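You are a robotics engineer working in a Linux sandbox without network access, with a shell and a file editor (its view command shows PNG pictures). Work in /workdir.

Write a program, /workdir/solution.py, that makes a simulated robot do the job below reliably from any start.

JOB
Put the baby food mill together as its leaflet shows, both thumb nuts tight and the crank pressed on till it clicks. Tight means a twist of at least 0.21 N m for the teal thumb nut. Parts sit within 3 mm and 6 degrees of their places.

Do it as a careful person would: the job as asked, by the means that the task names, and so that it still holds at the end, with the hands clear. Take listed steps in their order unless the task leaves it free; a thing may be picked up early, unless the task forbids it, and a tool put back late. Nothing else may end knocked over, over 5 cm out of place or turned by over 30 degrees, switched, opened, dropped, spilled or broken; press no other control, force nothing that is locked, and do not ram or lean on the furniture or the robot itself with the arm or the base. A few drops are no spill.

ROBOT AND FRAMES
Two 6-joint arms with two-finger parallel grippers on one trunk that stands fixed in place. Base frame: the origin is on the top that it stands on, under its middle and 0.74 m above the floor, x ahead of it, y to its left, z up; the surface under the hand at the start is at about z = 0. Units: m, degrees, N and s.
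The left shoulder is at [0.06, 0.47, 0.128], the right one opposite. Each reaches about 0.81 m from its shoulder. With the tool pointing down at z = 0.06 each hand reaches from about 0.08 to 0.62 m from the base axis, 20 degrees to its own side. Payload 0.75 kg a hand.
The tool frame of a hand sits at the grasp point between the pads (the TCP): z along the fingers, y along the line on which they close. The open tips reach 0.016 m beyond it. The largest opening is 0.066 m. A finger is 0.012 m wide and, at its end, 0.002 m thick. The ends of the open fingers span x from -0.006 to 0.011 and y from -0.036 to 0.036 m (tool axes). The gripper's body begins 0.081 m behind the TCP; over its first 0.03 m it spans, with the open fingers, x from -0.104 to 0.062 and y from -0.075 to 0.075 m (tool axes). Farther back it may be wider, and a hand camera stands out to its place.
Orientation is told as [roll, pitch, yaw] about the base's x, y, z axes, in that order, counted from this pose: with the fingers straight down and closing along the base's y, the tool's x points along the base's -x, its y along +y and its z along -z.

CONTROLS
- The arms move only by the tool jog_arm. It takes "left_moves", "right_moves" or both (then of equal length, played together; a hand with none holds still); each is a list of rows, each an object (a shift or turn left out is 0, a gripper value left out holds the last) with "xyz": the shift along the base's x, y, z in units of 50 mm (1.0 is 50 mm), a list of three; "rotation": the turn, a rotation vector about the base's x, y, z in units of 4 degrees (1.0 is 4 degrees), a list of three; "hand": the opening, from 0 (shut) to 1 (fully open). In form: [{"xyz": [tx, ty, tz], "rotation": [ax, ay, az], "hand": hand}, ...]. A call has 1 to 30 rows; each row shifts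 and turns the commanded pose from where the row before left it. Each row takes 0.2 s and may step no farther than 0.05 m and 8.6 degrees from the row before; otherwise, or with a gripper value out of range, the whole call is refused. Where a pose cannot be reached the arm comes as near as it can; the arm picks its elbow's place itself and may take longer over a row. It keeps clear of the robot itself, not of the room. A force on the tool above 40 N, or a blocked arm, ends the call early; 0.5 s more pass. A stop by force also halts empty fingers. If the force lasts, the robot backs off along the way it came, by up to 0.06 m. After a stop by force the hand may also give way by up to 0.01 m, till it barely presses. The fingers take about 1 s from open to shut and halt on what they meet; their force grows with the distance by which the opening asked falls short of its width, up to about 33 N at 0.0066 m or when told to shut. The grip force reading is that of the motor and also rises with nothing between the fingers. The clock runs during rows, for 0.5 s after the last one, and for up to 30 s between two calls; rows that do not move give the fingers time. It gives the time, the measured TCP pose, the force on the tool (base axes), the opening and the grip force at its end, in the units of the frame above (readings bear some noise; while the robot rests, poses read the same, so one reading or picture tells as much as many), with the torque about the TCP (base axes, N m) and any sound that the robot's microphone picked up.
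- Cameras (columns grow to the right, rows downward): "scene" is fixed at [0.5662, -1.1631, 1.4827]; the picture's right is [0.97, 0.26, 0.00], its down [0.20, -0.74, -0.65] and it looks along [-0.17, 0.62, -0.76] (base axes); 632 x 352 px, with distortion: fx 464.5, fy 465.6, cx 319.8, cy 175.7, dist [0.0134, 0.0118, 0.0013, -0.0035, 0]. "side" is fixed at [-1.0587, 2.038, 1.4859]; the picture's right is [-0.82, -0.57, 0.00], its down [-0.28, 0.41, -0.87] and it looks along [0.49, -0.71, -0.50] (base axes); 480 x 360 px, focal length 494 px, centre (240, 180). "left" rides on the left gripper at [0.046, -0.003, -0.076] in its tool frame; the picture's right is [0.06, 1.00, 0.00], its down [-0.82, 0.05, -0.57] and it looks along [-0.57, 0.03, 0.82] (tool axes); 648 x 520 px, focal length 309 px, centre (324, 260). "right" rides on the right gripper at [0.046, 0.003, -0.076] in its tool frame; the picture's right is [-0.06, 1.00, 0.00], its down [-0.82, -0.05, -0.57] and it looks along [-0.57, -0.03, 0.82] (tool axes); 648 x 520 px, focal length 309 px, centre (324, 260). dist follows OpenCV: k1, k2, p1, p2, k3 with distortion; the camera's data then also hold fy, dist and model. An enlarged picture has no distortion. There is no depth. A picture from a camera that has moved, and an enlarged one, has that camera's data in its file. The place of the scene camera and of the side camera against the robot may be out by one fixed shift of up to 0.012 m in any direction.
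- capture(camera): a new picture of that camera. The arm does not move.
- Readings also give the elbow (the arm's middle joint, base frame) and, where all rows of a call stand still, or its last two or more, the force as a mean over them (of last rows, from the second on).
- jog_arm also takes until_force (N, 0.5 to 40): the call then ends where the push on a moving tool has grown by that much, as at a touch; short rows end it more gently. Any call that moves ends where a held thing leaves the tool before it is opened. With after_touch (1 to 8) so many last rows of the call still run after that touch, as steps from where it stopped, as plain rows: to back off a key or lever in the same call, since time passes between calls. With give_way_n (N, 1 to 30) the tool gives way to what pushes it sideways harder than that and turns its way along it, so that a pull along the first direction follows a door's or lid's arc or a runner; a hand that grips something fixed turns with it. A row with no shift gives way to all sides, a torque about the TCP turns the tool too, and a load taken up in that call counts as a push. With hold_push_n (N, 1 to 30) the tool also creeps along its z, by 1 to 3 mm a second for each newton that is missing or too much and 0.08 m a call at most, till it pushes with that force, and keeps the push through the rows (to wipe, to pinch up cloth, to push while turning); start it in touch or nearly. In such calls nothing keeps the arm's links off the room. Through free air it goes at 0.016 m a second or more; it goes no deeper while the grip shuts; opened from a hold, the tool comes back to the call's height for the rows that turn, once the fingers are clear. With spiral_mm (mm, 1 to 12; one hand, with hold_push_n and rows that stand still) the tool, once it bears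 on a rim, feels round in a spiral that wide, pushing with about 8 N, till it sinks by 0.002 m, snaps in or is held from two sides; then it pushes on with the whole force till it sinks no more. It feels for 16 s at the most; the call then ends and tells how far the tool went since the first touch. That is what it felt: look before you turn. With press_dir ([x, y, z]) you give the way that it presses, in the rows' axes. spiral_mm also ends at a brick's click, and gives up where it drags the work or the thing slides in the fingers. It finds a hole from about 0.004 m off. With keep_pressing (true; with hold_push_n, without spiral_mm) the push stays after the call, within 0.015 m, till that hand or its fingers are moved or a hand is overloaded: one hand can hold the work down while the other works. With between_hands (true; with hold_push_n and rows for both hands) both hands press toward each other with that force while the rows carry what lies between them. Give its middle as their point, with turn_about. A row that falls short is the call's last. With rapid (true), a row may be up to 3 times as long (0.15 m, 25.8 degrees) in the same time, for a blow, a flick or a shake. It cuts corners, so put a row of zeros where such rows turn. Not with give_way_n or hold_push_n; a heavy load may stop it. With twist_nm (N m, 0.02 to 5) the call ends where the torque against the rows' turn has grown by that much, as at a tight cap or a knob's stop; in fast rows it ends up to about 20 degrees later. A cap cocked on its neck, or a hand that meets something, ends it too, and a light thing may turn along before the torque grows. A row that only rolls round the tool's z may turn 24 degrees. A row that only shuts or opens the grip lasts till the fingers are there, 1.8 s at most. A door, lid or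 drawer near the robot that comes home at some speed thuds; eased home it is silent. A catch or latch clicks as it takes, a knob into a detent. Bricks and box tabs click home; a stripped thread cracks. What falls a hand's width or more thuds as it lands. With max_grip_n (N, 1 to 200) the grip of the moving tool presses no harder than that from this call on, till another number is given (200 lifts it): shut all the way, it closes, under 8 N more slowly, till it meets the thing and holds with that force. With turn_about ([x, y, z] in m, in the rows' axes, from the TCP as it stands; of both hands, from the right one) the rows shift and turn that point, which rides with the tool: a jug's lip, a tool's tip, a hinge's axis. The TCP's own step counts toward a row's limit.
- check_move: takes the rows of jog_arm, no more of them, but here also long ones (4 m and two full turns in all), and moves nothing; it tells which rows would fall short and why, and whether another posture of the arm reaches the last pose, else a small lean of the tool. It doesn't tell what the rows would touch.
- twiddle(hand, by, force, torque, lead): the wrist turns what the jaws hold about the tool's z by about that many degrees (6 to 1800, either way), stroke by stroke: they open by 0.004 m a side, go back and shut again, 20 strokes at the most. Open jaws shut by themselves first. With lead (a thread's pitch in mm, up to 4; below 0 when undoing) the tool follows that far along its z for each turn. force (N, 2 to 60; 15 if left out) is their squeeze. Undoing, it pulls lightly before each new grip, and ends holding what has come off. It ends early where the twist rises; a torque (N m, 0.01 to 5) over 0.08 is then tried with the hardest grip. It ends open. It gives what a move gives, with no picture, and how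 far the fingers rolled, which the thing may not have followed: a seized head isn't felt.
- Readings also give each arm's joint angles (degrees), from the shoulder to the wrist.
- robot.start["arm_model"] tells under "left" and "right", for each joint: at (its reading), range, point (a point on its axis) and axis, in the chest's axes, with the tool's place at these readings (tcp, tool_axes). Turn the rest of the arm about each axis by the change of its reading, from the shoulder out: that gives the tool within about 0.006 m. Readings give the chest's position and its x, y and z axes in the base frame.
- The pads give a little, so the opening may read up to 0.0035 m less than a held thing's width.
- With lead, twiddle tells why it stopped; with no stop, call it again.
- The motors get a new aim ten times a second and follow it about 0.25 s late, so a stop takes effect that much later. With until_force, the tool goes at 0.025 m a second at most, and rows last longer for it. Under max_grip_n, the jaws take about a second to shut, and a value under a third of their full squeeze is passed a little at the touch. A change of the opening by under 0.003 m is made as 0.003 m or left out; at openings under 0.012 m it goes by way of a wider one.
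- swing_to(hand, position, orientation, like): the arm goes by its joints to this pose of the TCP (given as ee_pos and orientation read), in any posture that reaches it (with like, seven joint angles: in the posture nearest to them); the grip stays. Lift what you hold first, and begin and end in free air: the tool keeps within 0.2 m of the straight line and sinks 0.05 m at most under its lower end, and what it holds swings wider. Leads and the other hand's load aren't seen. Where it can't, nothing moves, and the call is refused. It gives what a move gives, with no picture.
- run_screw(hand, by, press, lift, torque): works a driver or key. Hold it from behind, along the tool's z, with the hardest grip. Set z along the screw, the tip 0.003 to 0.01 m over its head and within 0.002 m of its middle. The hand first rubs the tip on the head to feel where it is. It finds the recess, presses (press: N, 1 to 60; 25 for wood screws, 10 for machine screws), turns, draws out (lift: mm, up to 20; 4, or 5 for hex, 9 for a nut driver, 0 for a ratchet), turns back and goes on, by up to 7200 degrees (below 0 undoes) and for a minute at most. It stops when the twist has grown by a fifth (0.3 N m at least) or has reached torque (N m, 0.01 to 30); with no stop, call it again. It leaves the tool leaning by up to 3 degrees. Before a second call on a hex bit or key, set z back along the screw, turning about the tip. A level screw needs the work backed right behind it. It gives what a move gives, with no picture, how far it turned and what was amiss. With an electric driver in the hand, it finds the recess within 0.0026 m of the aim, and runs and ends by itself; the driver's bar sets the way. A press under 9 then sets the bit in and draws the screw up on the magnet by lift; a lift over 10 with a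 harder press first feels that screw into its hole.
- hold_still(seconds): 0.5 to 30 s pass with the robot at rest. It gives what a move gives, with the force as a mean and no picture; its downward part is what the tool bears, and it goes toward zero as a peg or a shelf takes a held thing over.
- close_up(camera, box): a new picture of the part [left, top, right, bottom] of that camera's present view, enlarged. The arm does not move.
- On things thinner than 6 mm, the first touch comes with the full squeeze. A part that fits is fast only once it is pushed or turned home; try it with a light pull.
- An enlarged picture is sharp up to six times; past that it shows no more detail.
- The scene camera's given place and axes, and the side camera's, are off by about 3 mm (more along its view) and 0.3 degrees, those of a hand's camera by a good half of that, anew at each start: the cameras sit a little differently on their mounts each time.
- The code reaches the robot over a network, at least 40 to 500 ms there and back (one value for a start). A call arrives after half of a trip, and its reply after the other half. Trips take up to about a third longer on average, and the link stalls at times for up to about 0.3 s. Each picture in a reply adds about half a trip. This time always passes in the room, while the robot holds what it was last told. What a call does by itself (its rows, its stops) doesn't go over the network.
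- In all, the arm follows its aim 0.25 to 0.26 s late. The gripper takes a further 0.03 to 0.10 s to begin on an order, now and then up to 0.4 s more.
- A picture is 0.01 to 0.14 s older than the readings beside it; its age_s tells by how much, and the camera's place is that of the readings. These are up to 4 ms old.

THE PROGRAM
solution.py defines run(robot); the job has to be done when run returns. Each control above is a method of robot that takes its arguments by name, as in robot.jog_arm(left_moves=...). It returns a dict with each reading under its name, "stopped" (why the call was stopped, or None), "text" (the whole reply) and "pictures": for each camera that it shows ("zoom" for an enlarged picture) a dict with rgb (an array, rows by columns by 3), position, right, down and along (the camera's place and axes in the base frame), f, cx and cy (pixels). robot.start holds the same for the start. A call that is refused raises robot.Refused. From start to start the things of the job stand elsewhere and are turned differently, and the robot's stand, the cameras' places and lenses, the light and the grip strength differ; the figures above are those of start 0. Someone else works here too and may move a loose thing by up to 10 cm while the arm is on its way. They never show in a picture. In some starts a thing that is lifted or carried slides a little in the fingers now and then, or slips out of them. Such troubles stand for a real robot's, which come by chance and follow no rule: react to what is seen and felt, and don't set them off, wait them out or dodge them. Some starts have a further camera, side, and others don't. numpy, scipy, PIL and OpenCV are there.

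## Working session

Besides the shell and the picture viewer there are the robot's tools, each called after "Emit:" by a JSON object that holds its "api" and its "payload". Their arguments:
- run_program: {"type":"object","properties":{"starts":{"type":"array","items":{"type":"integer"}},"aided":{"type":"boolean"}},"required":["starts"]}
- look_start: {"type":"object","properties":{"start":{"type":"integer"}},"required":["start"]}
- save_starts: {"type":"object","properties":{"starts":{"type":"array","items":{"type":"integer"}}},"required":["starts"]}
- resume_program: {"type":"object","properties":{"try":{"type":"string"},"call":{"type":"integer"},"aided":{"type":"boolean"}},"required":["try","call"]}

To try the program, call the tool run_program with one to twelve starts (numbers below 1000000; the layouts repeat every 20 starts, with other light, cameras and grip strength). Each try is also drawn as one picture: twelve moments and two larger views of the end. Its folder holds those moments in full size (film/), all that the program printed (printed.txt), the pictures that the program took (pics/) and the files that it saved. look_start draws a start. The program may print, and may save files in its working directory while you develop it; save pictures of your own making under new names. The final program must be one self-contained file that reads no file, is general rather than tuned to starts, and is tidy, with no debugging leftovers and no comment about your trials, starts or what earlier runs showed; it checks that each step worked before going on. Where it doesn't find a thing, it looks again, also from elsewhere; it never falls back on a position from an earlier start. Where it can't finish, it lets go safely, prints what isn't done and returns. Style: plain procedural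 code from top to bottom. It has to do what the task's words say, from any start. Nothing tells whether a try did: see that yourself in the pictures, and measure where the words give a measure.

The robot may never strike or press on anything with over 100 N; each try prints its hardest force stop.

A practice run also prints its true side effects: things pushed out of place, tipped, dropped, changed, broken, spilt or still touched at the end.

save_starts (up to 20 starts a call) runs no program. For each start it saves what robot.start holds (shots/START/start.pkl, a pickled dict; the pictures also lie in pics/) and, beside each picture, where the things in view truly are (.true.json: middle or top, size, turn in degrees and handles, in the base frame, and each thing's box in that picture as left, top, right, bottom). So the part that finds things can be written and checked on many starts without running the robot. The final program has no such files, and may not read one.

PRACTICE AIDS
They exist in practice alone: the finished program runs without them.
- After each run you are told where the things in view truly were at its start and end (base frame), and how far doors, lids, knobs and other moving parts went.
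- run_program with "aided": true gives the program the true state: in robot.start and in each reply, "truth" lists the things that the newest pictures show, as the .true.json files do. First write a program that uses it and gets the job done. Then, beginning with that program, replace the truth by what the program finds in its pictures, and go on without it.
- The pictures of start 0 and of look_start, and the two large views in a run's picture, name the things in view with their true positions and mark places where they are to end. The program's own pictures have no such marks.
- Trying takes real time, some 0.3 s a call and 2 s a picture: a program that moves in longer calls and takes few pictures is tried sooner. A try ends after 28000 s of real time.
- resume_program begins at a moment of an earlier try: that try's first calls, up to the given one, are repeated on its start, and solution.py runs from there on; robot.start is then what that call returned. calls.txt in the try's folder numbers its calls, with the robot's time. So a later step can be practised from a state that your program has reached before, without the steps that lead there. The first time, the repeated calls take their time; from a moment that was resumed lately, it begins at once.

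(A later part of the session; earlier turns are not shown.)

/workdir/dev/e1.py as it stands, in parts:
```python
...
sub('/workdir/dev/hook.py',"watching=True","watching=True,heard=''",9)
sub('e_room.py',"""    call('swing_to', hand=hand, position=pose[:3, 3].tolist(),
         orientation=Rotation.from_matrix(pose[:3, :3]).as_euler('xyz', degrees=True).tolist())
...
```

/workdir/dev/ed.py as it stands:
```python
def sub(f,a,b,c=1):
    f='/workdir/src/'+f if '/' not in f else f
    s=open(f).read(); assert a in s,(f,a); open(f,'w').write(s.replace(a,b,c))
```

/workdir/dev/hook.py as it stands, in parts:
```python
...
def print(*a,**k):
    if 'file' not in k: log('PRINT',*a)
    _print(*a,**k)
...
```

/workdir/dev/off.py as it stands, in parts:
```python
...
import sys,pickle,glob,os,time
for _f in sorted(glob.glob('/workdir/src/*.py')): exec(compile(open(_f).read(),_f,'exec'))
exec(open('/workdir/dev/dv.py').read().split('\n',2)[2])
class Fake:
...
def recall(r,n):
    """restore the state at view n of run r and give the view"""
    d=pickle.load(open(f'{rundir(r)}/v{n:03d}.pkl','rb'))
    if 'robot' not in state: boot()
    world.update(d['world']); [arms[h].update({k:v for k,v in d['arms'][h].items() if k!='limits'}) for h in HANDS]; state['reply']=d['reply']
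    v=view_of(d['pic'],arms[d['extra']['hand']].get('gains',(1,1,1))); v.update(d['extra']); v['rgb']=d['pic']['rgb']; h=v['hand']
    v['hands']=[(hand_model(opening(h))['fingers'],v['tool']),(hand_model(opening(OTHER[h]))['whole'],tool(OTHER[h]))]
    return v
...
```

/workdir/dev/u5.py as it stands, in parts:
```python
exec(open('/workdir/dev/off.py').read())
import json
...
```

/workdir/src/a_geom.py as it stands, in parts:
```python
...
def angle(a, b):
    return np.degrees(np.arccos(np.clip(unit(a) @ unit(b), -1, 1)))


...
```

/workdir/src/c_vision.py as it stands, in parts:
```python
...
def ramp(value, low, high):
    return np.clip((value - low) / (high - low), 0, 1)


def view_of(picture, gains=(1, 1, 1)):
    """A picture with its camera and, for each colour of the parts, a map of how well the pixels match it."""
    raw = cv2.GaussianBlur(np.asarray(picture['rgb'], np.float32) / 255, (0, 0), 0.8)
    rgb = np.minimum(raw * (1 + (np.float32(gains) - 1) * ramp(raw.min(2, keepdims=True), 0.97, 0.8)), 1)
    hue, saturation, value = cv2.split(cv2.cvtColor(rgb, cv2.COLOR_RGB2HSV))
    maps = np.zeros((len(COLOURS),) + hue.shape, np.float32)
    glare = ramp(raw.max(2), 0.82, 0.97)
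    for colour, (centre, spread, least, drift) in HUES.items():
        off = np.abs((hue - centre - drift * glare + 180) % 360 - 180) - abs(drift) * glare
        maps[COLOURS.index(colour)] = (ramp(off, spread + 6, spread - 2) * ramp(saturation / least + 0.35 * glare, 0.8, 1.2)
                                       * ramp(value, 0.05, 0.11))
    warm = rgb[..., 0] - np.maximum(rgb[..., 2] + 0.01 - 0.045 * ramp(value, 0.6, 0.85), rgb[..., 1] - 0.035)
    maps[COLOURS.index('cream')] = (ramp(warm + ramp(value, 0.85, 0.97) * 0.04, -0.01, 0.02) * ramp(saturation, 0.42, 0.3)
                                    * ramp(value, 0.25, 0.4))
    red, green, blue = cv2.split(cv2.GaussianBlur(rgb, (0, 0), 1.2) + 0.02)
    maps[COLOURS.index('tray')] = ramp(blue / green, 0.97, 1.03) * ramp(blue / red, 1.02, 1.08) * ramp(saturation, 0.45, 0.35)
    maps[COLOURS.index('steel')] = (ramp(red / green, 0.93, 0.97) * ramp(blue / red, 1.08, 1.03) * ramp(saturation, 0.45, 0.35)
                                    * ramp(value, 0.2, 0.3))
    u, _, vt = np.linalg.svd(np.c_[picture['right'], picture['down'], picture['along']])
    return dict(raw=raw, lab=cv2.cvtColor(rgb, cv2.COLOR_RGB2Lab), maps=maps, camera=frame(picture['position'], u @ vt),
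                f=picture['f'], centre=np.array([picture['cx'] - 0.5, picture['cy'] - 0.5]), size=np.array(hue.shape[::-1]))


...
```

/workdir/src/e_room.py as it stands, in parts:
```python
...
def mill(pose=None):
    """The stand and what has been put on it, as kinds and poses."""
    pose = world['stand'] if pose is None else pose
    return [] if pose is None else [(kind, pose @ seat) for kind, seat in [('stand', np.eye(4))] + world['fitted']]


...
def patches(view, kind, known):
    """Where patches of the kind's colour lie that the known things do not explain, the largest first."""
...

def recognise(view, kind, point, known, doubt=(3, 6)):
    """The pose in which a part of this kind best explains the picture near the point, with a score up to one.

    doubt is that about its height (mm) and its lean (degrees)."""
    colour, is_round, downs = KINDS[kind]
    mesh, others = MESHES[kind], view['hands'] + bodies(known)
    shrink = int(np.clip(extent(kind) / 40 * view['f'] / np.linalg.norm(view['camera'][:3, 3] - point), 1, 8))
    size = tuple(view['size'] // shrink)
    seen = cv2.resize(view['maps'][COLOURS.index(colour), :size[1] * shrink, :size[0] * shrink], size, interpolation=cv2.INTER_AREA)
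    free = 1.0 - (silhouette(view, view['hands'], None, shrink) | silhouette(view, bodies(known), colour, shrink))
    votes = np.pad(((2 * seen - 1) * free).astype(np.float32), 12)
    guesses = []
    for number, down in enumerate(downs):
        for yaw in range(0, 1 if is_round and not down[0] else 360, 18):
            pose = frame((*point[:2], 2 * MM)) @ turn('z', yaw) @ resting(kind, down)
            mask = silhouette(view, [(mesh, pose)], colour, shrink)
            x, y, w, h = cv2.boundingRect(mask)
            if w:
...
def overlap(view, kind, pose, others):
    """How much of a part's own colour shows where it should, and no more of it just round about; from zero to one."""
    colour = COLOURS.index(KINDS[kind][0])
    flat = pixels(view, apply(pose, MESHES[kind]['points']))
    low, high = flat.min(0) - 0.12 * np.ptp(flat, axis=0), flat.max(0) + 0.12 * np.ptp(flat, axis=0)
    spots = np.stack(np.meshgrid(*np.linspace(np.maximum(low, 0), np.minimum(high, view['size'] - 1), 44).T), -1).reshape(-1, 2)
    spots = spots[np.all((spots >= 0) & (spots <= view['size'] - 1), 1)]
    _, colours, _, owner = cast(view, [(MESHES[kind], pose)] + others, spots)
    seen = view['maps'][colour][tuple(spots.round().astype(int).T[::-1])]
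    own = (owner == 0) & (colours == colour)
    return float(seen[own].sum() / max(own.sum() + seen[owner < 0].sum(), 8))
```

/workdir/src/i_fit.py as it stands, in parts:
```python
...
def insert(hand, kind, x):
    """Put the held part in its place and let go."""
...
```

```bash
cd /workdir && cat > dev/u3.py <<'E'
import sys; sys.path.insert(0,'/workdir/dev')
from ed import sub
s=open('/workdir/src/c_vision.py').read(); a=s.index('    red, green, blue = cv2.split'); b=s.index('    u, _, vt')
s=s[:a]+'''    red, green, blue = cv2.split(np.log(cv2.GaussianBlur(rgb, (0, 0), 1.2) + 0.02))
    greenish, bluish = green - (red + blue) / 2, blue - red
    table = (greenish > 0.085) & (saturation < 0.25) & (value > 0.3)
    bluish -= np.median(bluish[table]) if table.mean() > 0.04 else -0.035
    greyish = ramp(greenish, 0.085, 0.055) * ramp(saturation, 0.45, 0.35)
    maps[COLOURS.index('tray')] = greyish * ramp(bluish, 0.09, 0.14)
    maps[COLOURS.index('steel')] = greyish * ramp(bluish, 0.14, 0.09) * ramp(value, 0.2, 0.3)
'''+s[b:]
open('/workdir/src/c_vision.py','w').write(s)
sub('e_room.py','''    seen = view['maps'][colour][tuple(spots.round().astype(int).T[::-1])]
    own = (owner == 0) & (colours == colour)
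    return float(seen[own].sum() / max(own.sum() + seen[owner < 0].sum(), 8))''','''    seen, shine = (image[tuple(spots.round().astype(int).T[::-1])] for image in (view['maps'][colour], gleam(view, kind)))
    own = (owner == 0) & (colours == colour)
    return float(seen[own].sum() / max(np.sum(1 - shine[own]) + seen[owner < 0].sum(), 8))''')
sub('e_room.py','''def recognise(view,''','''def gleam(view, kind):
    """A map of where a part of this kind may have lost its colour in the glare."""
    match = view['maps'][COLOURS.index(KINDS[kind][0])]
    return 0.8 * (1 - match) * view['maps'][COLOURS.index('steel')] * ramp(view['lab'][..., 0], 55, 70) * (kind != 'sieve')


def recognise(view,''')
sub('e_room.py','''    seen = cv2.resize(view['maps'][COLOURS.index(colour), :size[1] * shrink, :size[0] * shrink], size, interpolation=cv2.INTER_AREA)
''','''    seen = view['maps'][COLOURS.index(colour)] + 0.6 * gleam(view, kind)
    seen = cv2.resize(seen[:size[1] * shrink, :size[0] * shrink], size, interpolation=cv2.INTER_AREA)
''')
E
cp -r src /tmp/src_before; python dev/u3.py; cat > dev/u1.py <<'E'
import sys
exec(open('/workdir/dev/off.py').read().replace("'/workdir/src/*.py'","sys.argv[1]+'/*.py'"))
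for r,k,p,ns in (('47.77','paddle',(0.493,-0.351,0.01),(20,69,70,73,74,75,76,77)),('47.75','sieve',(0.319,-0.386,0.01),(19,20,49,50,51,52))):
    out=[]
    for n in ns:
        v=recall(r,n); pts=[q for q in patches(v,k,mill()) if np.linalg.norm(q-p)<0.06]
        if not pts: out.append((n,None)); continue
        s,T=recognise(v,k,pts[0],mill()); out.append((n,round(float(s),2),round(overlap(v,k,T,v['hands']),2),round(angle(T[:3,2],UP))))
    print(r,out)
E
python dev/u1.py /tmp/src_before; python dev/u1.py /workdir/src
```

```text
47.77 [(20, 0.27, 0.58, 6), (69, 0.67, 0.88, 96), (70, 0.11, 0.55, 112), (73, 0.06, 0.39, 108), (74, 0.25, 0.64, 96), (75, 0.14, 0.64, 107), (76, 0.26, 0.63, 33), (77, 0.12, 0.67, 105)]
47.75 [(19, 0.86, 0.91, 2), (20, 0.42, 0.56, 150), (49, 0.88, 0.95, 1), (50, 0.93, 0.96, 1), (51, 0.89, 0.94, 1), (52, 0.94, 0.97, 1)]Traceback (most recent call last):
  File "/workdir/dev/u1.py", line 8, in <module>
    s,T=recognise(v,k,pts[0],mill()); out.append((n,round(float(s),2),round(overlap(v,k,T,v['hands']),2),round(angle(T[:3,2],UP))))
                                                                            ~~~~~~~^^^^^^^^^^^^^^^^^^
  File "/tmp/src_before/e_room.py", line 271, in overlap
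    flat = pixels(view, apply(pose, MESHES[kind]['points']))
                        ~~~~~^^^^^^^^^^^^^^^^^^^^^^^^^^^^^^
  File "/tmp/src_before/a_geom.py", line 40, in apply
    return np.asarray(points, float) @ T[:3, :3].T + T[:3, 3]
                                       ~^^^^^^^^
TypeError: 'NoneType' object is not subscriptable
```

```bash
cd /workdir; ls; wc -l src/*.py; cat dev/hook.py
```

```text
dev
pics
runs
shots
solution.py
src
start0
  152 src/a_geom.py
   96 src/b_parts.py
  196 src/c_vision.py
  183 src/d_arm.py
  285 src/e_room.py
  144 src/f_survey.py
  163 src/g_plan.py
  189 src/h_pick.py
  155 src/i_fit.py
  136 src/j_fasten.py
  117 src/k_job.py
 1816 total
# development wrapper: loads the sources and records views
import pickle,glob,os,time
for _f in sorted(glob.glob('/workdir/src/*.py')): exec(compile(open(_f).read(),_f,'exec'))
np.set_printoptions(precision=2,suppress=True,linewidth=170)
def deg(s): return np.r_[s[:3]*1000,np.degrees(s[3:])]
LOG=[]; _n=[0,0]
def log(*a):
    with open('log.txt','a') as f: print(f"[c{_n[1]} v{_n[0]} t{time.process_time():.0f}]",*a,file=f)
_call=call
def call(control,**k):
    r=_call(control,**k); _n[1]+=1
    if control in('capture','close_up'): state['pic']=list(r['pictures'].values())[0]
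    else:
        extra=[l for l in r['text'].split('\n') if l and not l.startswith(('left_','right_','clock','chest','head pan')) and 'allow a turn' not in l]
        if extra: log(control,*extra)
    return r
_look=look
def look(hand,*a,**k):
    v=_look(hand,*a,**k); _n[0]+=1; v['n']=_n[0]; v['rgb']=state['pic']['rgb']
    pickle.dump(dict(pic=state['pic'],extra={k:v[k] for k in('hand','q','tool','camera','n')},world=world,arms=arms,reply={k:x for k,x in state['reply'].items() if k!='pictures'}),open(f'v{_n[0]:03d}.pkl','wb'))
    return v
def _wrap(name,show):
    f=globals()[name]
    def g(*a,**k):
        try: r=f(*a,**k)
        except Trouble as e:
            if not getattr(e,'seen',0): log('!!',name,e); e.seen=1
            raise
        try: s=show(r,*a,**k)
        except Exception as e: s=('SHOWFAIL',repr(e))
        if s is not None: log(name,*s)
        return r
    globals()[name]=g
def _rel(p): return deg(step_of(inv(world['stand'])@p)).round(1)
_glide=glide
_wrap('glide',lambda r,h,*a,**k:(h[0],deg(r).round(1),'F',np.round(state['reply'][h+'_wrist_force'])))
_wrap('grip',lambda r,h,w,*a:(h[0],w,'->',state['reply'][h+'_grip_width']*1000,state['reply'][h+'_grasp_force']))
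_wrap('inspect',lambda r,t:(t['kind'],r,round(t['score'],2),(middle(t['kind'],t['pose'])*1000).round(),'up',t['pose'][2,:3]))
_wrap('sharpen',lambda r,h,t:(round(state['share'],2),(middle(t['kind'],t['pose'])*1000).round(1),t['pose'][2,:3]))
_wrap('plan_for',lambda r,t,*a,**k:(t['kind'],'DETOUR' if r[1] else 'direct',r[0] and (r[0]['hand'],round(float(r[0]['cost']),1),'w',r[0]['width'],r[0]['spread'],'tilt',round(angle(r[0]['grasp'][:3,2],-UP)),(apply(r[0]['grasp'],(PAD*MM,0,TIP*MM))*1000).round(1).tolist())))
_fit=fit
def fit(*a,**k):
    r=_fit(*a,**k); state['share']=float(r[1]); state['move']=r[0]; return r
_see=see_load
def see_load(h,v,**k):
    g=arms[h]['held']['grip']; pads=frame((PAD*MM,0,(TIP-4)*MM)); r=_see(h,v,**k)
    log('load',round(state['share'],2),'slid',deg(step_of(inv(pads)@arms[h]['held']['grip']@inv(g)@pads)).round(1),'at',_rel(r)); return r
_wrap('see_load',lambda *a,**k:None)
_wrap('register',lambda r,v,*a:None if state['share']>0.5 and np.abs(apply(state['move'],world['stand'][:3,3])-world['stand'][:3,3]).max()<0.0008 else (v['hand'][0],round(state['share'],2),deg(step_of(inv(raised(world['stand'],0.08))@state['move']@raised(world['stand'],0.08))).round(1)))
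for _k in('travel','pick','insert','find','carry_to','watch'): _wrap(_k,lambda *a,**k:None)
_drive=drive
def drive(h,path,learn=0.3):
    q0=joints(h); tr=arms[h]['trim'].copy(); r=_drive(h,path,learn)
    with open('drive.txt','a') as f: print(int(h=='right'),learn,*q0,*path[max(-4,-len(path))],*path[-1],*joints(h),*tr,file=f)
    return r
def mark(name):
    """a checkpoint for resume_program"""
    log('MARK',name); pickle.dump(dict(world=world,arms=arms,n=_n[1],name=name),open(f'mark_{name}.pkl','wb'))
def restore(robot,run,name):
    d=pickle.load(open(glob.glob(f'/workdir/runs/{run}*')[0]+f'/mark_{name}.pkl','rb')); world.update(d['world']); arms.update(d['arms']); state.update(robot=robot,reply=robot.start,watching=True,heard=''); _n[1]=d['n']
_wrap('nut_height',lambda r,*a:(round(r*1000,1),round(state['share'],2)))
_wrap('roll',lambda r,h,d,*a,**k:None if d<0 or d==6 else (round(d,1),r,np.degrees(joints(h)[5]).round(1),state['reply'][h+'_wrist_torque'][2],_rel(tool(h))[:3],state['reply'][h+'_grip_width']))
def restore_view(robot,run,n,calls):
    d=pickle.load(open(glob.glob(f'/workdir/runs/{run}*')[0]+f'/v{n:03d}.pkl','rb')); world.update(d['world']); arms.update(d['arms']); state.update(robot=robot,reply=robot.start,watching=True,heard=''); _n[1]=calls
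_wrap('sight_at_mill',lambda r,v,k,g:(k,len(v),round(r[0],2),'share',round(state['share'],2),_rel(r[1]),sits(r[1],g)))
_put=put_on
def put_on(kind,x):
    mark(kind+('2' if x<0 else '')); return _put(kind,x)
_wrap('tighten',lambda r,h,*a:(r,twist(h)))
_print=print
def print(*a,**k):
    if 'file' not in k: log('PRINT',*a)
    _print(*a,**k)
def resume(robot,run,name):
    restore(robot,run,name); state['watching']=False
    names=[k+('2' if x<0 else '') for k,x in STEPS]
    globals()['set_up']=lambda r:None; globals()['prepare']=lambda:None; del STEPS[:names.index(name)]
_run=run
def run(robot):
    import traceback
    try: _run(robot)
    except Exception as e:
        log('PRINT CRASH',repr(e),traceback.format_exc()); raise SystemExit('CRASH '+repr(e))
```

```bash
cd /workdir; cat src/a_geom.py src/b_parts.py src/c_vision.py
```

```text
from functools import lru_cache
from itertools import product
from math import acos, atan2, cos, hypot, sin

import cv2
import numpy as np
from scipy.optimize import least_squares
from scipy.spatial import ConvexHull
from scipy.spatial.transform import Rotation

MM = 0.001
UP = np.array([0.0, 0.0, 1.0])


# ---------------------------------------------------------------- rigid motions

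def frame(position=(0, 0, 0), axes=None):
    T = np.eye(4)
    T[:3, 3] = position
    if axes is not None:
        T[:3, :3] = axes
    return T


def turn(axis, degrees):
    vector = np.eye(3)['xyz'.index(axis)] if isinstance(axis, str) else unit(axis)
    return frame(axes=cv2.Rodrigues(vector * np.radians(degrees))[0])


def unit(vector):
    vector = np.asarray(vector, float)
    return vector / np.maximum(np.linalg.norm(vector, axis=-1, keepdims=True), 1e-12)


def inv(T):
    return frame(-T[:3, :3].T @ T[:3, 3], T[:3, :3].T)


def apply(T, points):
    return np.asarray(points, float) @ T[:3, :3].T + T[:3, 3]


def motion(step):
    """The transform of a small step: a shift and a rotation vector."""
    return frame(step[:3], cv2.Rodrigues(np.array(step[3:], float))[0])


def step_of(T):
    return np.r_[T[:3, 3], Rotation.from_matrix(T[:3, :3]).as_rotvec()]


def gap(A, B):
    """Shift and rotation vector, in base axes, that lead from pose A to pose B."""
    return np.r_[B[:3, 3] - A[:3, 3], Rotation.from_matrix(B[:3, :3] @ A[:3, :3].T).as_rotvec()]


def nudged(T, step):
    return frame(T[:3, 3] + step[:3], motion(step)[:3, :3] @ T[:3, :3])


def raised(T, height):
    return frame((0, 0, height)) @ T


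def angle(a, b):
    return np.degrees(np.arccos(np.clip(unit(a) @ unit(b), -1, 1)))


# ---------------------------------------------------------------- meshes, drawn in millimetres

COLOURS = ['other', 'teal', 'green', 'orange', 'yellow', 'red', 'cream', 'steel', 'tray', 'finger']


def lathe(colour, profile, x=0.0, sides=32):
    """A solid of revolution; its (radius, height) profile climbs the outer wall."""
    around = np.arange(sides) * 2 * np.pi / sides
    ring = np.c_[np.cos(around), np.sin(around)] * (1 + np.pi ** 2 / (3 * sides ** 2))
    points = np.vstack([np.c_[ring * r + (x, 0), np.full(sides, z)] for r, z in profile])
    faces = []
    for i in range(len(profile)):
        j = (i + 1) % len(profile)
        for k in range(sides):
            m = (k + 1) % sides
            if profile[i][0] > 0:
                faces.append((i * sides + k, i * sides + m, j * sides + m))
            if profile[j][0] > 0:
                faces.append((i * sides + k, j * sides + m, j * sides + k))
    return points, np.array(faces), colour


def hull(colour, points):
    """The convex solid round the points."""
    points = np.array(points, float)
    shell = ConvexHull(points)
    faces = shell.simplices.copy()
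    a, b, c = points[faces.T]
    inward = np.sum(np.cross(b - a, c - a) * shell.equations[:, :3], 1) < 0
    faces[inward] = faces[inward, ::-1]
    return points, faces, colour


def box(colour, xs, ys, zs, T=np.eye(4)):
    return hull(colour, apply(T, [(x, y, z) for x in xs for y in ys for z in zs]))


def slab(colour, half_x, half_y, corner, zs):
    """A plate with rounded corners."""
    arc = np.radians(np.linspace(0, 90, 7))
    return hull(colour, [(sx * (half_x - corner + corner * np.cos(a)), sy * (half_y - corner + corner * np.sin(a)), z)
                         for a in arc for sx in (-1, 1) for sy in (-1, 1) for z in zs])


def solid(*pieces):
    """One mesh of several pieces, with its edges and the two faces at each."""
    points, faces, colours, edges, sides = [], [], [], [], []
    for P, F, colour in pieces:
        _, first, same = np.unique(np.round(P, 4) + 0.0, axis=0, return_index=True, return_inverse=True)
        F = first[same.ravel()][F] + len(points)
        met = {}
        for k, face in enumerate(F, len(faces)):
            for a, b in zip(face, np.roll(face, 1)):
                if (b, a) in met:
                    edges.append((a, b))
                    sides.append((k, met[b, a]))
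                met[a, b] = k
        points += list(P * MM)
        faces += list(F)
        colours += [COLOURS.index(colour)] * len(F)
    points, faces, edges, sides = map(np.array, (points, faces, edges, sides))
    a, b, c = points[faces.T]
    normals = unit(np.cross(b - a, c - a))
    bend = np.sum(normals[sides[:, 0]] * normals[sides[:, 1]], 1)
    keep = bend < 0.9999
    return dict(points=points, faces=faces, colours=np.array(colours), normals=normals,
                edges=edges[keep], sides=sides[keep], crease=bend[keep] < 0.85)


def cloud_of(mesh, spacing=3 * MM):
    """Points all over the surface of a mesh."""
    points = []
    for a, b, c in mesh['points'][mesh['faces']]:
        count = int(max(np.linalg.norm(b - a), np.linalg.norm(c - a)) / spacing) + 1
        u, v = np.mgrid[:count + 1, :count + 1].reshape(2, -1, 1) / count
        points.append((a + u * (b - a) + v * (c - a))[(u + v)[:, 0] < 1.001])
    points = np.vstack(points)
    return points[np.unique(np.round(points / spacing), axis=0, return_index=True)[1]]


def shell_of(points, margin):
    """The corners and planes of the convex hull, with the room to be left round it."""
    shell = ConvexHull(points)
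    return points[shell.vertices], np.unique(np.round(shell.equations, 5), axis=0), margin


# ---------------------------------------------------------------- the mill and the hand

POST = 72
PAD = 3
TIP = 16
DOWN = frame(axes=np.diag([-1.0, 1.0, -1.0]))


def tube(colour, outer, bore, chamfer, bottom, top, x=0.0, sides=24):
    return lathe(colour, [(bore + chamfer, bottom), (outer, bottom), (outer, top), (bore + chamfer, top),
                          (bore, top - chamfer), (bore, bottom + chamfer)], x, sides)


MESHES = dict(
    stand=solid(slab('teal', 99.7, 54.8, 25, (4.5, 17.3)),
                lathe('teal', [(32.7, 17.5), (32.7, 23.8), (28.3, 23.8), (28.3, 17.5)], sides=40),
                *[lathe('teal', [(0, 17.3), (12.8, 17.3), (10, 79), (0, 79)], x, 20) for x in (-POST, POST)],
                *[lathe('steel', [(0, 79), (4.9, 79), (4.9, 139.5), (3.85, 140.5), (3.85, 152.5), (3, 154), (0, 154)], x, 16)
                  for x in (-POST, POST)]),
    cup=solid(lathe('green', [(0, 0), (27, 0), (27, 48), (24.5, 48), (24.5, 3), (0, 3)], sides=40)),
    hopper=solid(lathe('orange', [(21.5, 0), (33.8, 0), (33.8, 9.3), (53.7, 56.1), (51.2, 57), (31.9, 12), (31.9, 6.6), (21.5, 6.6)], sides=48),
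                 *[tube('orange', 10.4, 5.45, 2.2, 5, 57, x) for x in (-POST, POST)],
                 *[box('orange', (50 * s, 63 * s), (-3, 3), (34.5, 54.5)) for s in (-1, 1)]),
    sieve=solid(lathe('steel', [(0, 0), (31, 0), (31, 3), (0, 3)], sides=40),
                lathe('cream', [(0, 3), (7, 3), (7, 17), (4.5, 17), (3.4, 15.8), (3.4, 4), (0, 4)], sides=24)),
    paddle=solid(lathe('steel', [(0, 0), (2.2, 0), (3, 1), (3, 14), (4, 21), (4, 64), (3, 64.5), (3, 76), (0, 76)], sides=16),
                 lathe('yellow', [(0, 14), (9, 14), (9, 21), (0, 21)], sides=24),
                 *[box('yellow', (9, 28), (-1, 1), (-9, 9), turn('z', a) @ frame((0, 0, 10.6)) @ turn('x', 30)) for a in (0, 180)]),
    sleeve=solid(lathe('green', [(5.6, 0), (8.5, 0), (9, 0.5), (9, 24.5), (8.5, 25), (5.6, 25), (4.4, 23.8), (4.4, 1.2)], sides=24)),
    bridge=solid(box('cream', (-62, -10), (-8, 8), (0, 12)), box('cream', (10, 62), (-8, 8), (0, 12)),
                 tube('cream', 13, 4.4, 2.3, 0, 12), *[tube('cream', 13, 5.5, 2.3, 0, 12, x) for x in (-POST, POST)]),
    nut=solid(lathe('teal', [(4.2, 0), (9, 0), (9, 4), (14.5, 4), (14.5, 15.6), (4.9, 16), (4.2, 15.3)], sides=24)),
    crank=solid(lathe('red', [(0, 15), (3.3, 15), (3.3, 1.5), (4.6, 0), (12.5, 0), (12.5, 23), (0, 23)], sides=28),
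                box('red', (10, 39.8), (-4.6, 4.6), (16, 22)),
                lathe('red', [(0, 22), (6, 22), (8, 28), (8, 42), (5.9, 45), (0, 45)], 36, 20)))
TRAY_RIM = [box('tray', (-130, 130), (111 * s, 115 * s), (0, 10)) for s in (-1, 1)] + [
    box('tray', (126 * s, 130 * s), (-115, 115), (0, 10)) for s in (-1, 1)]
MESHES.update({'left tray': solid(*TRAY_RIM, box('tray', (-76, -54), (40, 46), (4, 20))),
               'right tray': solid(*TRAY_RIM, box('tray', (63, 77), (-62, -48), (4, 20)))})
TRAY_HALF = np.array([130, 115]) * MM
TRAY_FLOOR = 4 * MM

# For each kind: its colour, whether it is round, and the ways (in its own axes) that may point down as it lies about.
KINDS = dict(
    stand=('teal', False, [(0, 0, -1)]),
    cup=('green', True, [(0, 0, -1), (1, 0, 0), (0, 0, 1)]),
    hopper=('orange', False, [(0, 0, -1), (0, 1, -0.4), (0, 0, 1)]),
    sieve=('steel', True, [(0, 0, -1), (14, 0, 24)]),
    paddle=('yellow', False, [(0, 0, -1), (0, 1, 0.12), (0, 1, -1.43), (1, 0.3, 0.4), (1, 0, -5)]),
    sleeve=('green', True, [(0, 0, -1), (1, 0, 0)]),
    bridge=('cream', False, [(0, 0, -1), (0, 1, 0)]),
    nut=('teal', True, [(0, 0, -1), (1, 0, 0)]),
    crank=('red', False, [(0, 0, -1), (0.12, 1, 0), (0.12, -1, 0), (-0.5, 0, 1), (0.6, 0, -1)]))


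@lru_cache(None)
def cloud(kind):
    return cloud_of(MESHES[kind])


def resting(kind, down):
    """The pose of a part that lies over the origin with this way of its own pointing down."""
    T = frame(axes=Rotation.align_vectors([-UP], [unit(down)])[0].as_matrix())
    points = apply(T, MESHES[kind]['points'])
    return frame(-np.r_[(points.min(0) + points.max(0))[:2] / 2, points[:, 2].min()]) @ T


def middle(kind, pose):
    points = MESHES[kind]['points']
    return apply(pose, (points.min(0) + points.max(0)) / 2)


def extent(kind):
    return np.linalg.norm(np.ptp(MESHES[kind]['points'], axis=0))


@lru_cache(None)
def hand_model(width):
    """A hand that is open by this many whole millimetres, in its tool frame: its meshes and its convex shells."""
    blades, roots = [], []
    for side in (1, -1):
        tip, knee, bump, root = ([(x, side * (width / 2 + y), z) for x in xs for y in ys] for xs, ys, z in (
            ((-2, 8), (0, 1.6), TIP), ((-19.7, 17.7), (5, 23.9), -33), ((-25, 27), (6.3, 27), -46), ((-22, 20), (8, 28), -81)))
        blades.append(hull('finger', tip + knee))
        roots.append(hull('finger', knee + bump + root))
    body = [box('other', (-25, 25), (-75, 75), (-111, -81)), box('other', (-104, -20), (-23, 23), (-150, -94)),
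            box('other', (-32, 32), (-35, 35), (-230, -111)), box('other', (20, 62), (-20, 20), (-111, -78))]
    shells = [shell_of(piece[0] * MM, margin * MM) for group, margin in ((blades, 0), (roots, 2), (body, 5)) for piece in group]
    return dict(blades=solid(*blades), fingers=solid(*blades, *roots), whole=solid(*blades, *roots, *body), shells=shells)


@lru_cache(None)
def hand_cloud():
    return cloud_of(hand_model(66)['whole'], 12 * MM)


# ---------------------------------------------------------------- pictures and edge fitting

# Each colour's hue, the spread of it, its least saturation and how far its hue drifts in glare.
HUES = dict(teal=(177, 20, 0.36, 0), green=(100, 26, 0.36, 0), orange=(23, 11, 0.5, 4), yellow=(49, 12, 0.36, 3), red=(358, 11, 0.42, 0))


def ramp(value, low, high):
    return np.clip((value - low) / (high - low), 0, 1)


def view_of(picture, gains=(1, 1, 1)):
    """A picture with its camera and, for each colour of the parts, a map of how well the pixels match it."""
    raw = cv2.GaussianBlur(np.asarray(picture['rgb'], np.float32) / 255, (0, 0), 0.8)
    rgb = np.minimum(raw * (1 + (np.float32(gains) - 1) * ramp(raw.min(2, keepdims=True), 0.97, 0.8)), 1)
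    hue, saturation, value = cv2.split(cv2.cvtColor(rgb, cv2.COLOR_RGB2HSV))
    maps = np.zeros((len(COLOURS),) + hue.shape, np.float32)
    glare = ramp(raw.max(2), 0.82, 0.97)
    for colour, (centre, spread, least, drift) in HUES.items():
        off = np.abs((hue - centre - drift * glare + 180) % 360 - 180) - abs(drift) * glare
        maps[COLOURS.index(colour)] = (ramp(off, spread + 6, spread - 2) * ramp(saturation / least + 0.35 * glare, 0.8, 1.2)
                                       * ramp(value, 0.05, 0.11))
    warm = rgb[..., 0] - np.maximum(rgb[..., 2] + 0.01 - 0.045 * ramp(value, 0.6, 0.85), rgb[..., 1] - 0.035)
    maps[COLOURS.index('cream')] = (ramp(warm + ramp(value, 0.85, 0.97) * 0.04, -0.01, 0.02) * ramp(saturation, 0.42, 0.3)
                                    * ramp(value, 0.25, 0.4))
    red, green, blue = cv2.split(np.log(cv2.GaussianBlur(rgb, (0, 0), 1.2) + 0.02))
    greenish, bluish = green - (red + blue) / 2, blue - red
    table = (greenish > 0.085) & (saturation < 0.25) & (value > 0.3)
    bluish -= np.median(bluish[table]) if table.mean() > 0.04 else -0.035
    greyish = ramp(greenish, 0.085, 0.055) * ramp(saturation, 0.45, 0.35)
    maps[COLOURS.index('tray')] = greyish * ramp(bluish, 0.09, 0.14)
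    maps[COLOURS.index('steel')] = greyish * ramp(bluish, 0.14, 0.09) * ramp(value, 0.2, 0.3)
    u, _, vt = np.linalg.svd(np.c_[picture['right'], picture['down'], picture['along']])
    return dict(raw=raw, lab=cv2.cvtColor(rgb, cv2.COLOR_RGB2Lab), maps=maps, camera=frame(picture['position'], u @ vt),
                f=picture['f'], centre=np.array([picture['cx'] - 0.5, picture['cy'] - 0.5]), size=np.array(hue.shape[::-1]))


def pixels(view, points):
    local = apply(inv(view['camera']), points)
    return view['centre'] + view['f'] * local[..., :2] / np.maximum(local[..., 2:], 1e-3)


def rays(view, spots):
    """Directions through pixels, in the camera's axes, of depth one."""
    spots = np.atleast_2d(spots)
    return np.c_[(spots - view['centre']) / view['f'], np.ones(len(spots))]


def cast(view, bodies, spots):
    """Depth, colour, normal and body number of what each pixel should show."""
    through = rays(view, spots).astype(np.float32)
    depth, colour = np.full(len(through), 9.0), np.zeros(len(through), int)
    normal, owner = np.zeros((len(through), 3)), np.full(len(through), -1)
    for number, (mesh, pose) in enumerate(bodies):
        T = inv(view['camera']) @ pose
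        points, normals = apply(T, mesh['points']), mesh['normals'] @ T[:3, :3].T
        near = np.arange(len(through))
        if points[:, 2].min() > 0.002:
            flat = points[:, :2] / points[:, 2:]
            near = np.flatnonzero(np.all((through[:, :2] >= flat.min(0)) & (through[:, :2] <= flat.max(0)), 1))
        offset = np.sum(normals * points[mesh['faces'][:, 0]], 1)
        front = np.flatnonzero(offset < 0)
        a, b, c = points[mesh['faces'][front].T]
        inside = np.ones((len(near), len(front)), bool)
        for p, q in ((a, b), (b, c), (c, a)):
            inside &= through[near] @ np.cross(p, q).T.astype(np.float32) <= 0
        ray, face = np.nonzero(inside)
        ray, face = near[ray], front[face]
        far = offset[face] / np.minimum(np.sum(normals[face] * through[ray], 1), -1e-9)
        order = np.argsort(-far)
        order = order[far[order] < depth[ray[order]]]
        ray, face = ray[order], face[order]
        depth[ray], colour[ray], normal[ray], owner[ray] = far[order], mesh['colours'][face], normals[face], number
    return depth, colour, normal, owner


def outline(view, bodies, others, most):
    """Points on the edges of the bodies that the view should show, with the way across them and the colours beside."""
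    ends = []
    for mesh, pose in bodies:
        eye = apply(inv(pose), view['camera'][:3, 3])
        facing = np.sum(mesh['normals'] * (eye - mesh['points'][mesh['faces'][:, 0]]), 1) > 0
        one, two = facing[mesh['sides'].T]
        ends.append(apply(pose, mesh['points'][mesh['edges'][(one != two) | (one & mesh['crease'])]]))
    ends = np.vstack(ends)
    ends = ends[apply(inv(view['camera']), ends)[..., 2].min(1) > 0.01]
    flat = pixels(view, ends)
    shown = np.all((flat.max(1) > 0) & (flat.min(1) < view['size']), 1)
    ends, flat = ends[shown], flat[shown]
    along = flat[:, 1] - flat[:, 0]
    run = np.r_[0, np.cumsum(np.minimum(np.linalg.norm(along, axis=1), view['size'][0]))]
    marks = np.arange(0.5, run[-1], max(2.5, run[-1] / most))
    k = np.searchsorted(run, marks) - 1
    share = ((marks - run[k]) / (run[k + 1] - run[k]))[:, None]
    points = ends[k, 0] * (1 - share) + ends[k, 1] * share
    across = unit(along[k][:, ::-1] * (1, -1))
    spots = pixels(view, points)
    shown = np.all((spots > 4) & (spots < view['size'] - 5), 1)
    points, across, spots = points[shown], across[shown], spots[shown]
    depth, colour, normal, owner = (x.reshape(2, len(spots), *x.shape[1:]) for x in
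                                    cast(view, bodies + others, np.r_[spots - 0.7 * across, spots + 0.7 * across]))
    distance = apply(inv(view['camera']), points)[:, 2]
    pixel = distance / view['f']
    grazing = np.abs(np.sum(normal * unit(rays(view, spots)), 2))
    touching = np.abs(depth - distance) < 0.3 * MM + 1.5 * pixel / np.maximum(grazing, 0.12)
    seen = np.any(touching & (owner >= 0) & (owner < len(bodies)), 0) & np.all(touching | (depth > distance), 0)
    jump = ~touching.all(0) | (colour[0] != colour[1])
    keep = seen & (jump | (np.sum(normal[0] * normal[1], 1) < 0.85))
    return dict(points=points[keep], across=across[keep], spots=spots[keep], colours=colour[:, keep], jump=jump[keep])


def edge_candidates(view, line, reach):
    """For each outline point, the three best edges across it: their offsets in pixels and their weights."""
    steps = np.arange(-reach - 4, reach + 5, dtype=np.float32)
    grid = (line['spots'][:, None] + line['across'][:, None] * steps[:, None]).astype(np.float32)
    side = (line['across'][:, None, ::-1] * (1.2, -1.2)).astype(np.float32)

    def sample(image):
        return sum(cv2.remap(image, grid + k * side, None, cv2.INTER_LINEAR, borderMode=cv2.BORDER_REPLICATE)
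                   for k in (-1, 0, 1)) / 3

    lab = sample(view['lab'])
    slope = np.linalg.norm(lab[:, 2:] - lab[:, :-2], axis=2)[:, 2:-2]
    before, now, after = slope[:, :-2], slope[:, 1:-1], slope[:, 2:]
    first, second = line['colours']
    gate = np.where((first == second)[:, None], 0.15, np.full(now.shape, 0.3))
    known = np.zeros(len(first), bool)
    for colour in np.unique(line['colours']):
        if COLOURS[colour] in HUES or COLOURS[colour] == 'cream':
            match = sample(view['maps'][colour])
            low = np.maximum(match[:, :-8], match[:, 2:-6]), np.minimum(match[:, :-8], match[:, 2:-6])
            high = np.maximum(match[:, 8:], match[:, 6:-2]), np.minimum(match[:, 8:], match[:, 6:-2])
            score = np.where(((first == colour) & (second == colour))[:, None], 0.35 * low[0] * high[0],
                             np.where((first == colour)[:, None], low[0] * (1 - 0.9 * high[1]), high[0] * (1 - 0.9 * low[1])))
            here = (first == colour) | (second == colour)
            gate[here] = np.maximum(gate[here] * known[here, None], score[here])
            known |= here
    weight = np.where((now >= before) & (now > after), np.maximum(gate, 0.08) * now ** 2 / (now ** 2 + 16), 0)
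    fine = 0.5 * (after - before) / np.maximum(2 * now - before - after, 1e-6)
    best = np.argsort(-weight * np.exp(-0.5 * (steps[4:-4] / reach) ** 2), axis=1)[:, :3]
    return np.take_along_axis(steps[4:-4] + np.clip(fine, -0.5, 0.5), best, 1), np.take_along_axis(weight, best, 1)


def fit(views, bodies, others, origin, spread, search, most=900):
    """Move the bodies as one until their edges lie on those of the views.

    spread is the doubt about the three shifts (mm) and turns (degrees) in the frame origin, search how far off (mm) an
    edge is first sought. Gives the move, the share of the colour edges that were found, and the remaining doubt."""
    prior = np.diag(1 / np.r_[np.array(spread[:3]) * MM, np.radians(spread[3:])] ** 2)
    state, information, share = np.eye(4), prior, 0.0
    widths = [search * MM * 0.55 ** k for k in range(9) if search * 0.55 ** k > 0.9] + [0.8 * MM] * 2
    for width in widths:
        now = origin @ state
        moved = [(mesh, now @ inv(origin) @ pose) for mesh, pose in bodies]
        rows = []
        for view in views:
            line = outline(view, moved, others, most)
            if len(line['points']) < 8:
                continue
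            local = apply(inv(view['camera']), line['points'])
            scale = local[:, 2] / view['f']
            offsets, weights = edge_candidates(view, line, int(np.clip(width / np.median(scale), 3, 70)))
            pull = np.c_[line['across'], -np.sum(line['across'] * local[:, :2], 1) / local[:, 2]]
            pull = pull @ view['camera'][:3, :3].T @ now[:3, :3]
            rows.append((np.c_[pull, np.cross(apply(inv(now), line['points']), pull)], offsets * scale[:, None], weights,
                         scale, np.where(line['colours'][0] != line['colours'][1], 1, 0.3 * line['jump'])))
        if not rows:
            return np.eye(4), 0.0, np.linalg.inv(prior)
        J, offsets, weights, scale, border = (np.concatenate(x) for x in zip(*rows))
        step = np.zeros(6)
        for sigma in width * np.array([0.7, 0.6, 0.5, 0.4, 0.3, 0.25, 0.2]):
            sigma = np.maximum(sigma, 0.8 * scale)[:, None]
            miss = offsets - (J @ step)[:, None]
            like = weights * np.exp(-0.5 * (miss / sigma) ** 2)
            belief = like / (like.sum(1, keepdims=True) + 0.04) * weights / sigma ** 2 * min(1, 60 / len(J))
            information = J.T @ (J * belief.sum(1)[:, None]) + prior
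            step = np.linalg.solve(information, J.T @ np.sum(belief * offsets, 1) - prior @ step_of(state))
        state = state @ motion(step)
        found = np.any((np.abs(miss) < np.maximum(0.6 * MM, 1.5 * scale)[:, None]) & (weights > 0.1 * border[:, None]), 1)
        share = found @ border / max(border.sum(), 15)
    return origin @ state @ inv(origin), share, np.linalg.inv(information)


def silhouette(view, bodies, colour=None, shrink=1):
    """The pixels that the bodies, or their faces of one colour, cover."""
    mask = np.zeros(view['size'][::-1] // shrink, np.uint8)
    for mesh, pose in bodies:
        eye = apply(inv(pose), view['camera'][:3, 3])
        use = np.sum(mesh['normals'] * (eye - mesh['points'][mesh['faces'][:, 0]]), 1) > 0
        if colour:
            use &= mesh['colours'] == COLOURS.index(colour)
        flat = np.clip((pixels(view, apply(pose, mesh['points'])) + 0.5) / shrink - 0.5, -3000, 3000)
        for triangle in np.round(flat[mesh['faces'][use]] * 8).astype(np.int32):
            cv2.fillConvexPoly(mask, triangle, 1, shift=3)
    return mask
```

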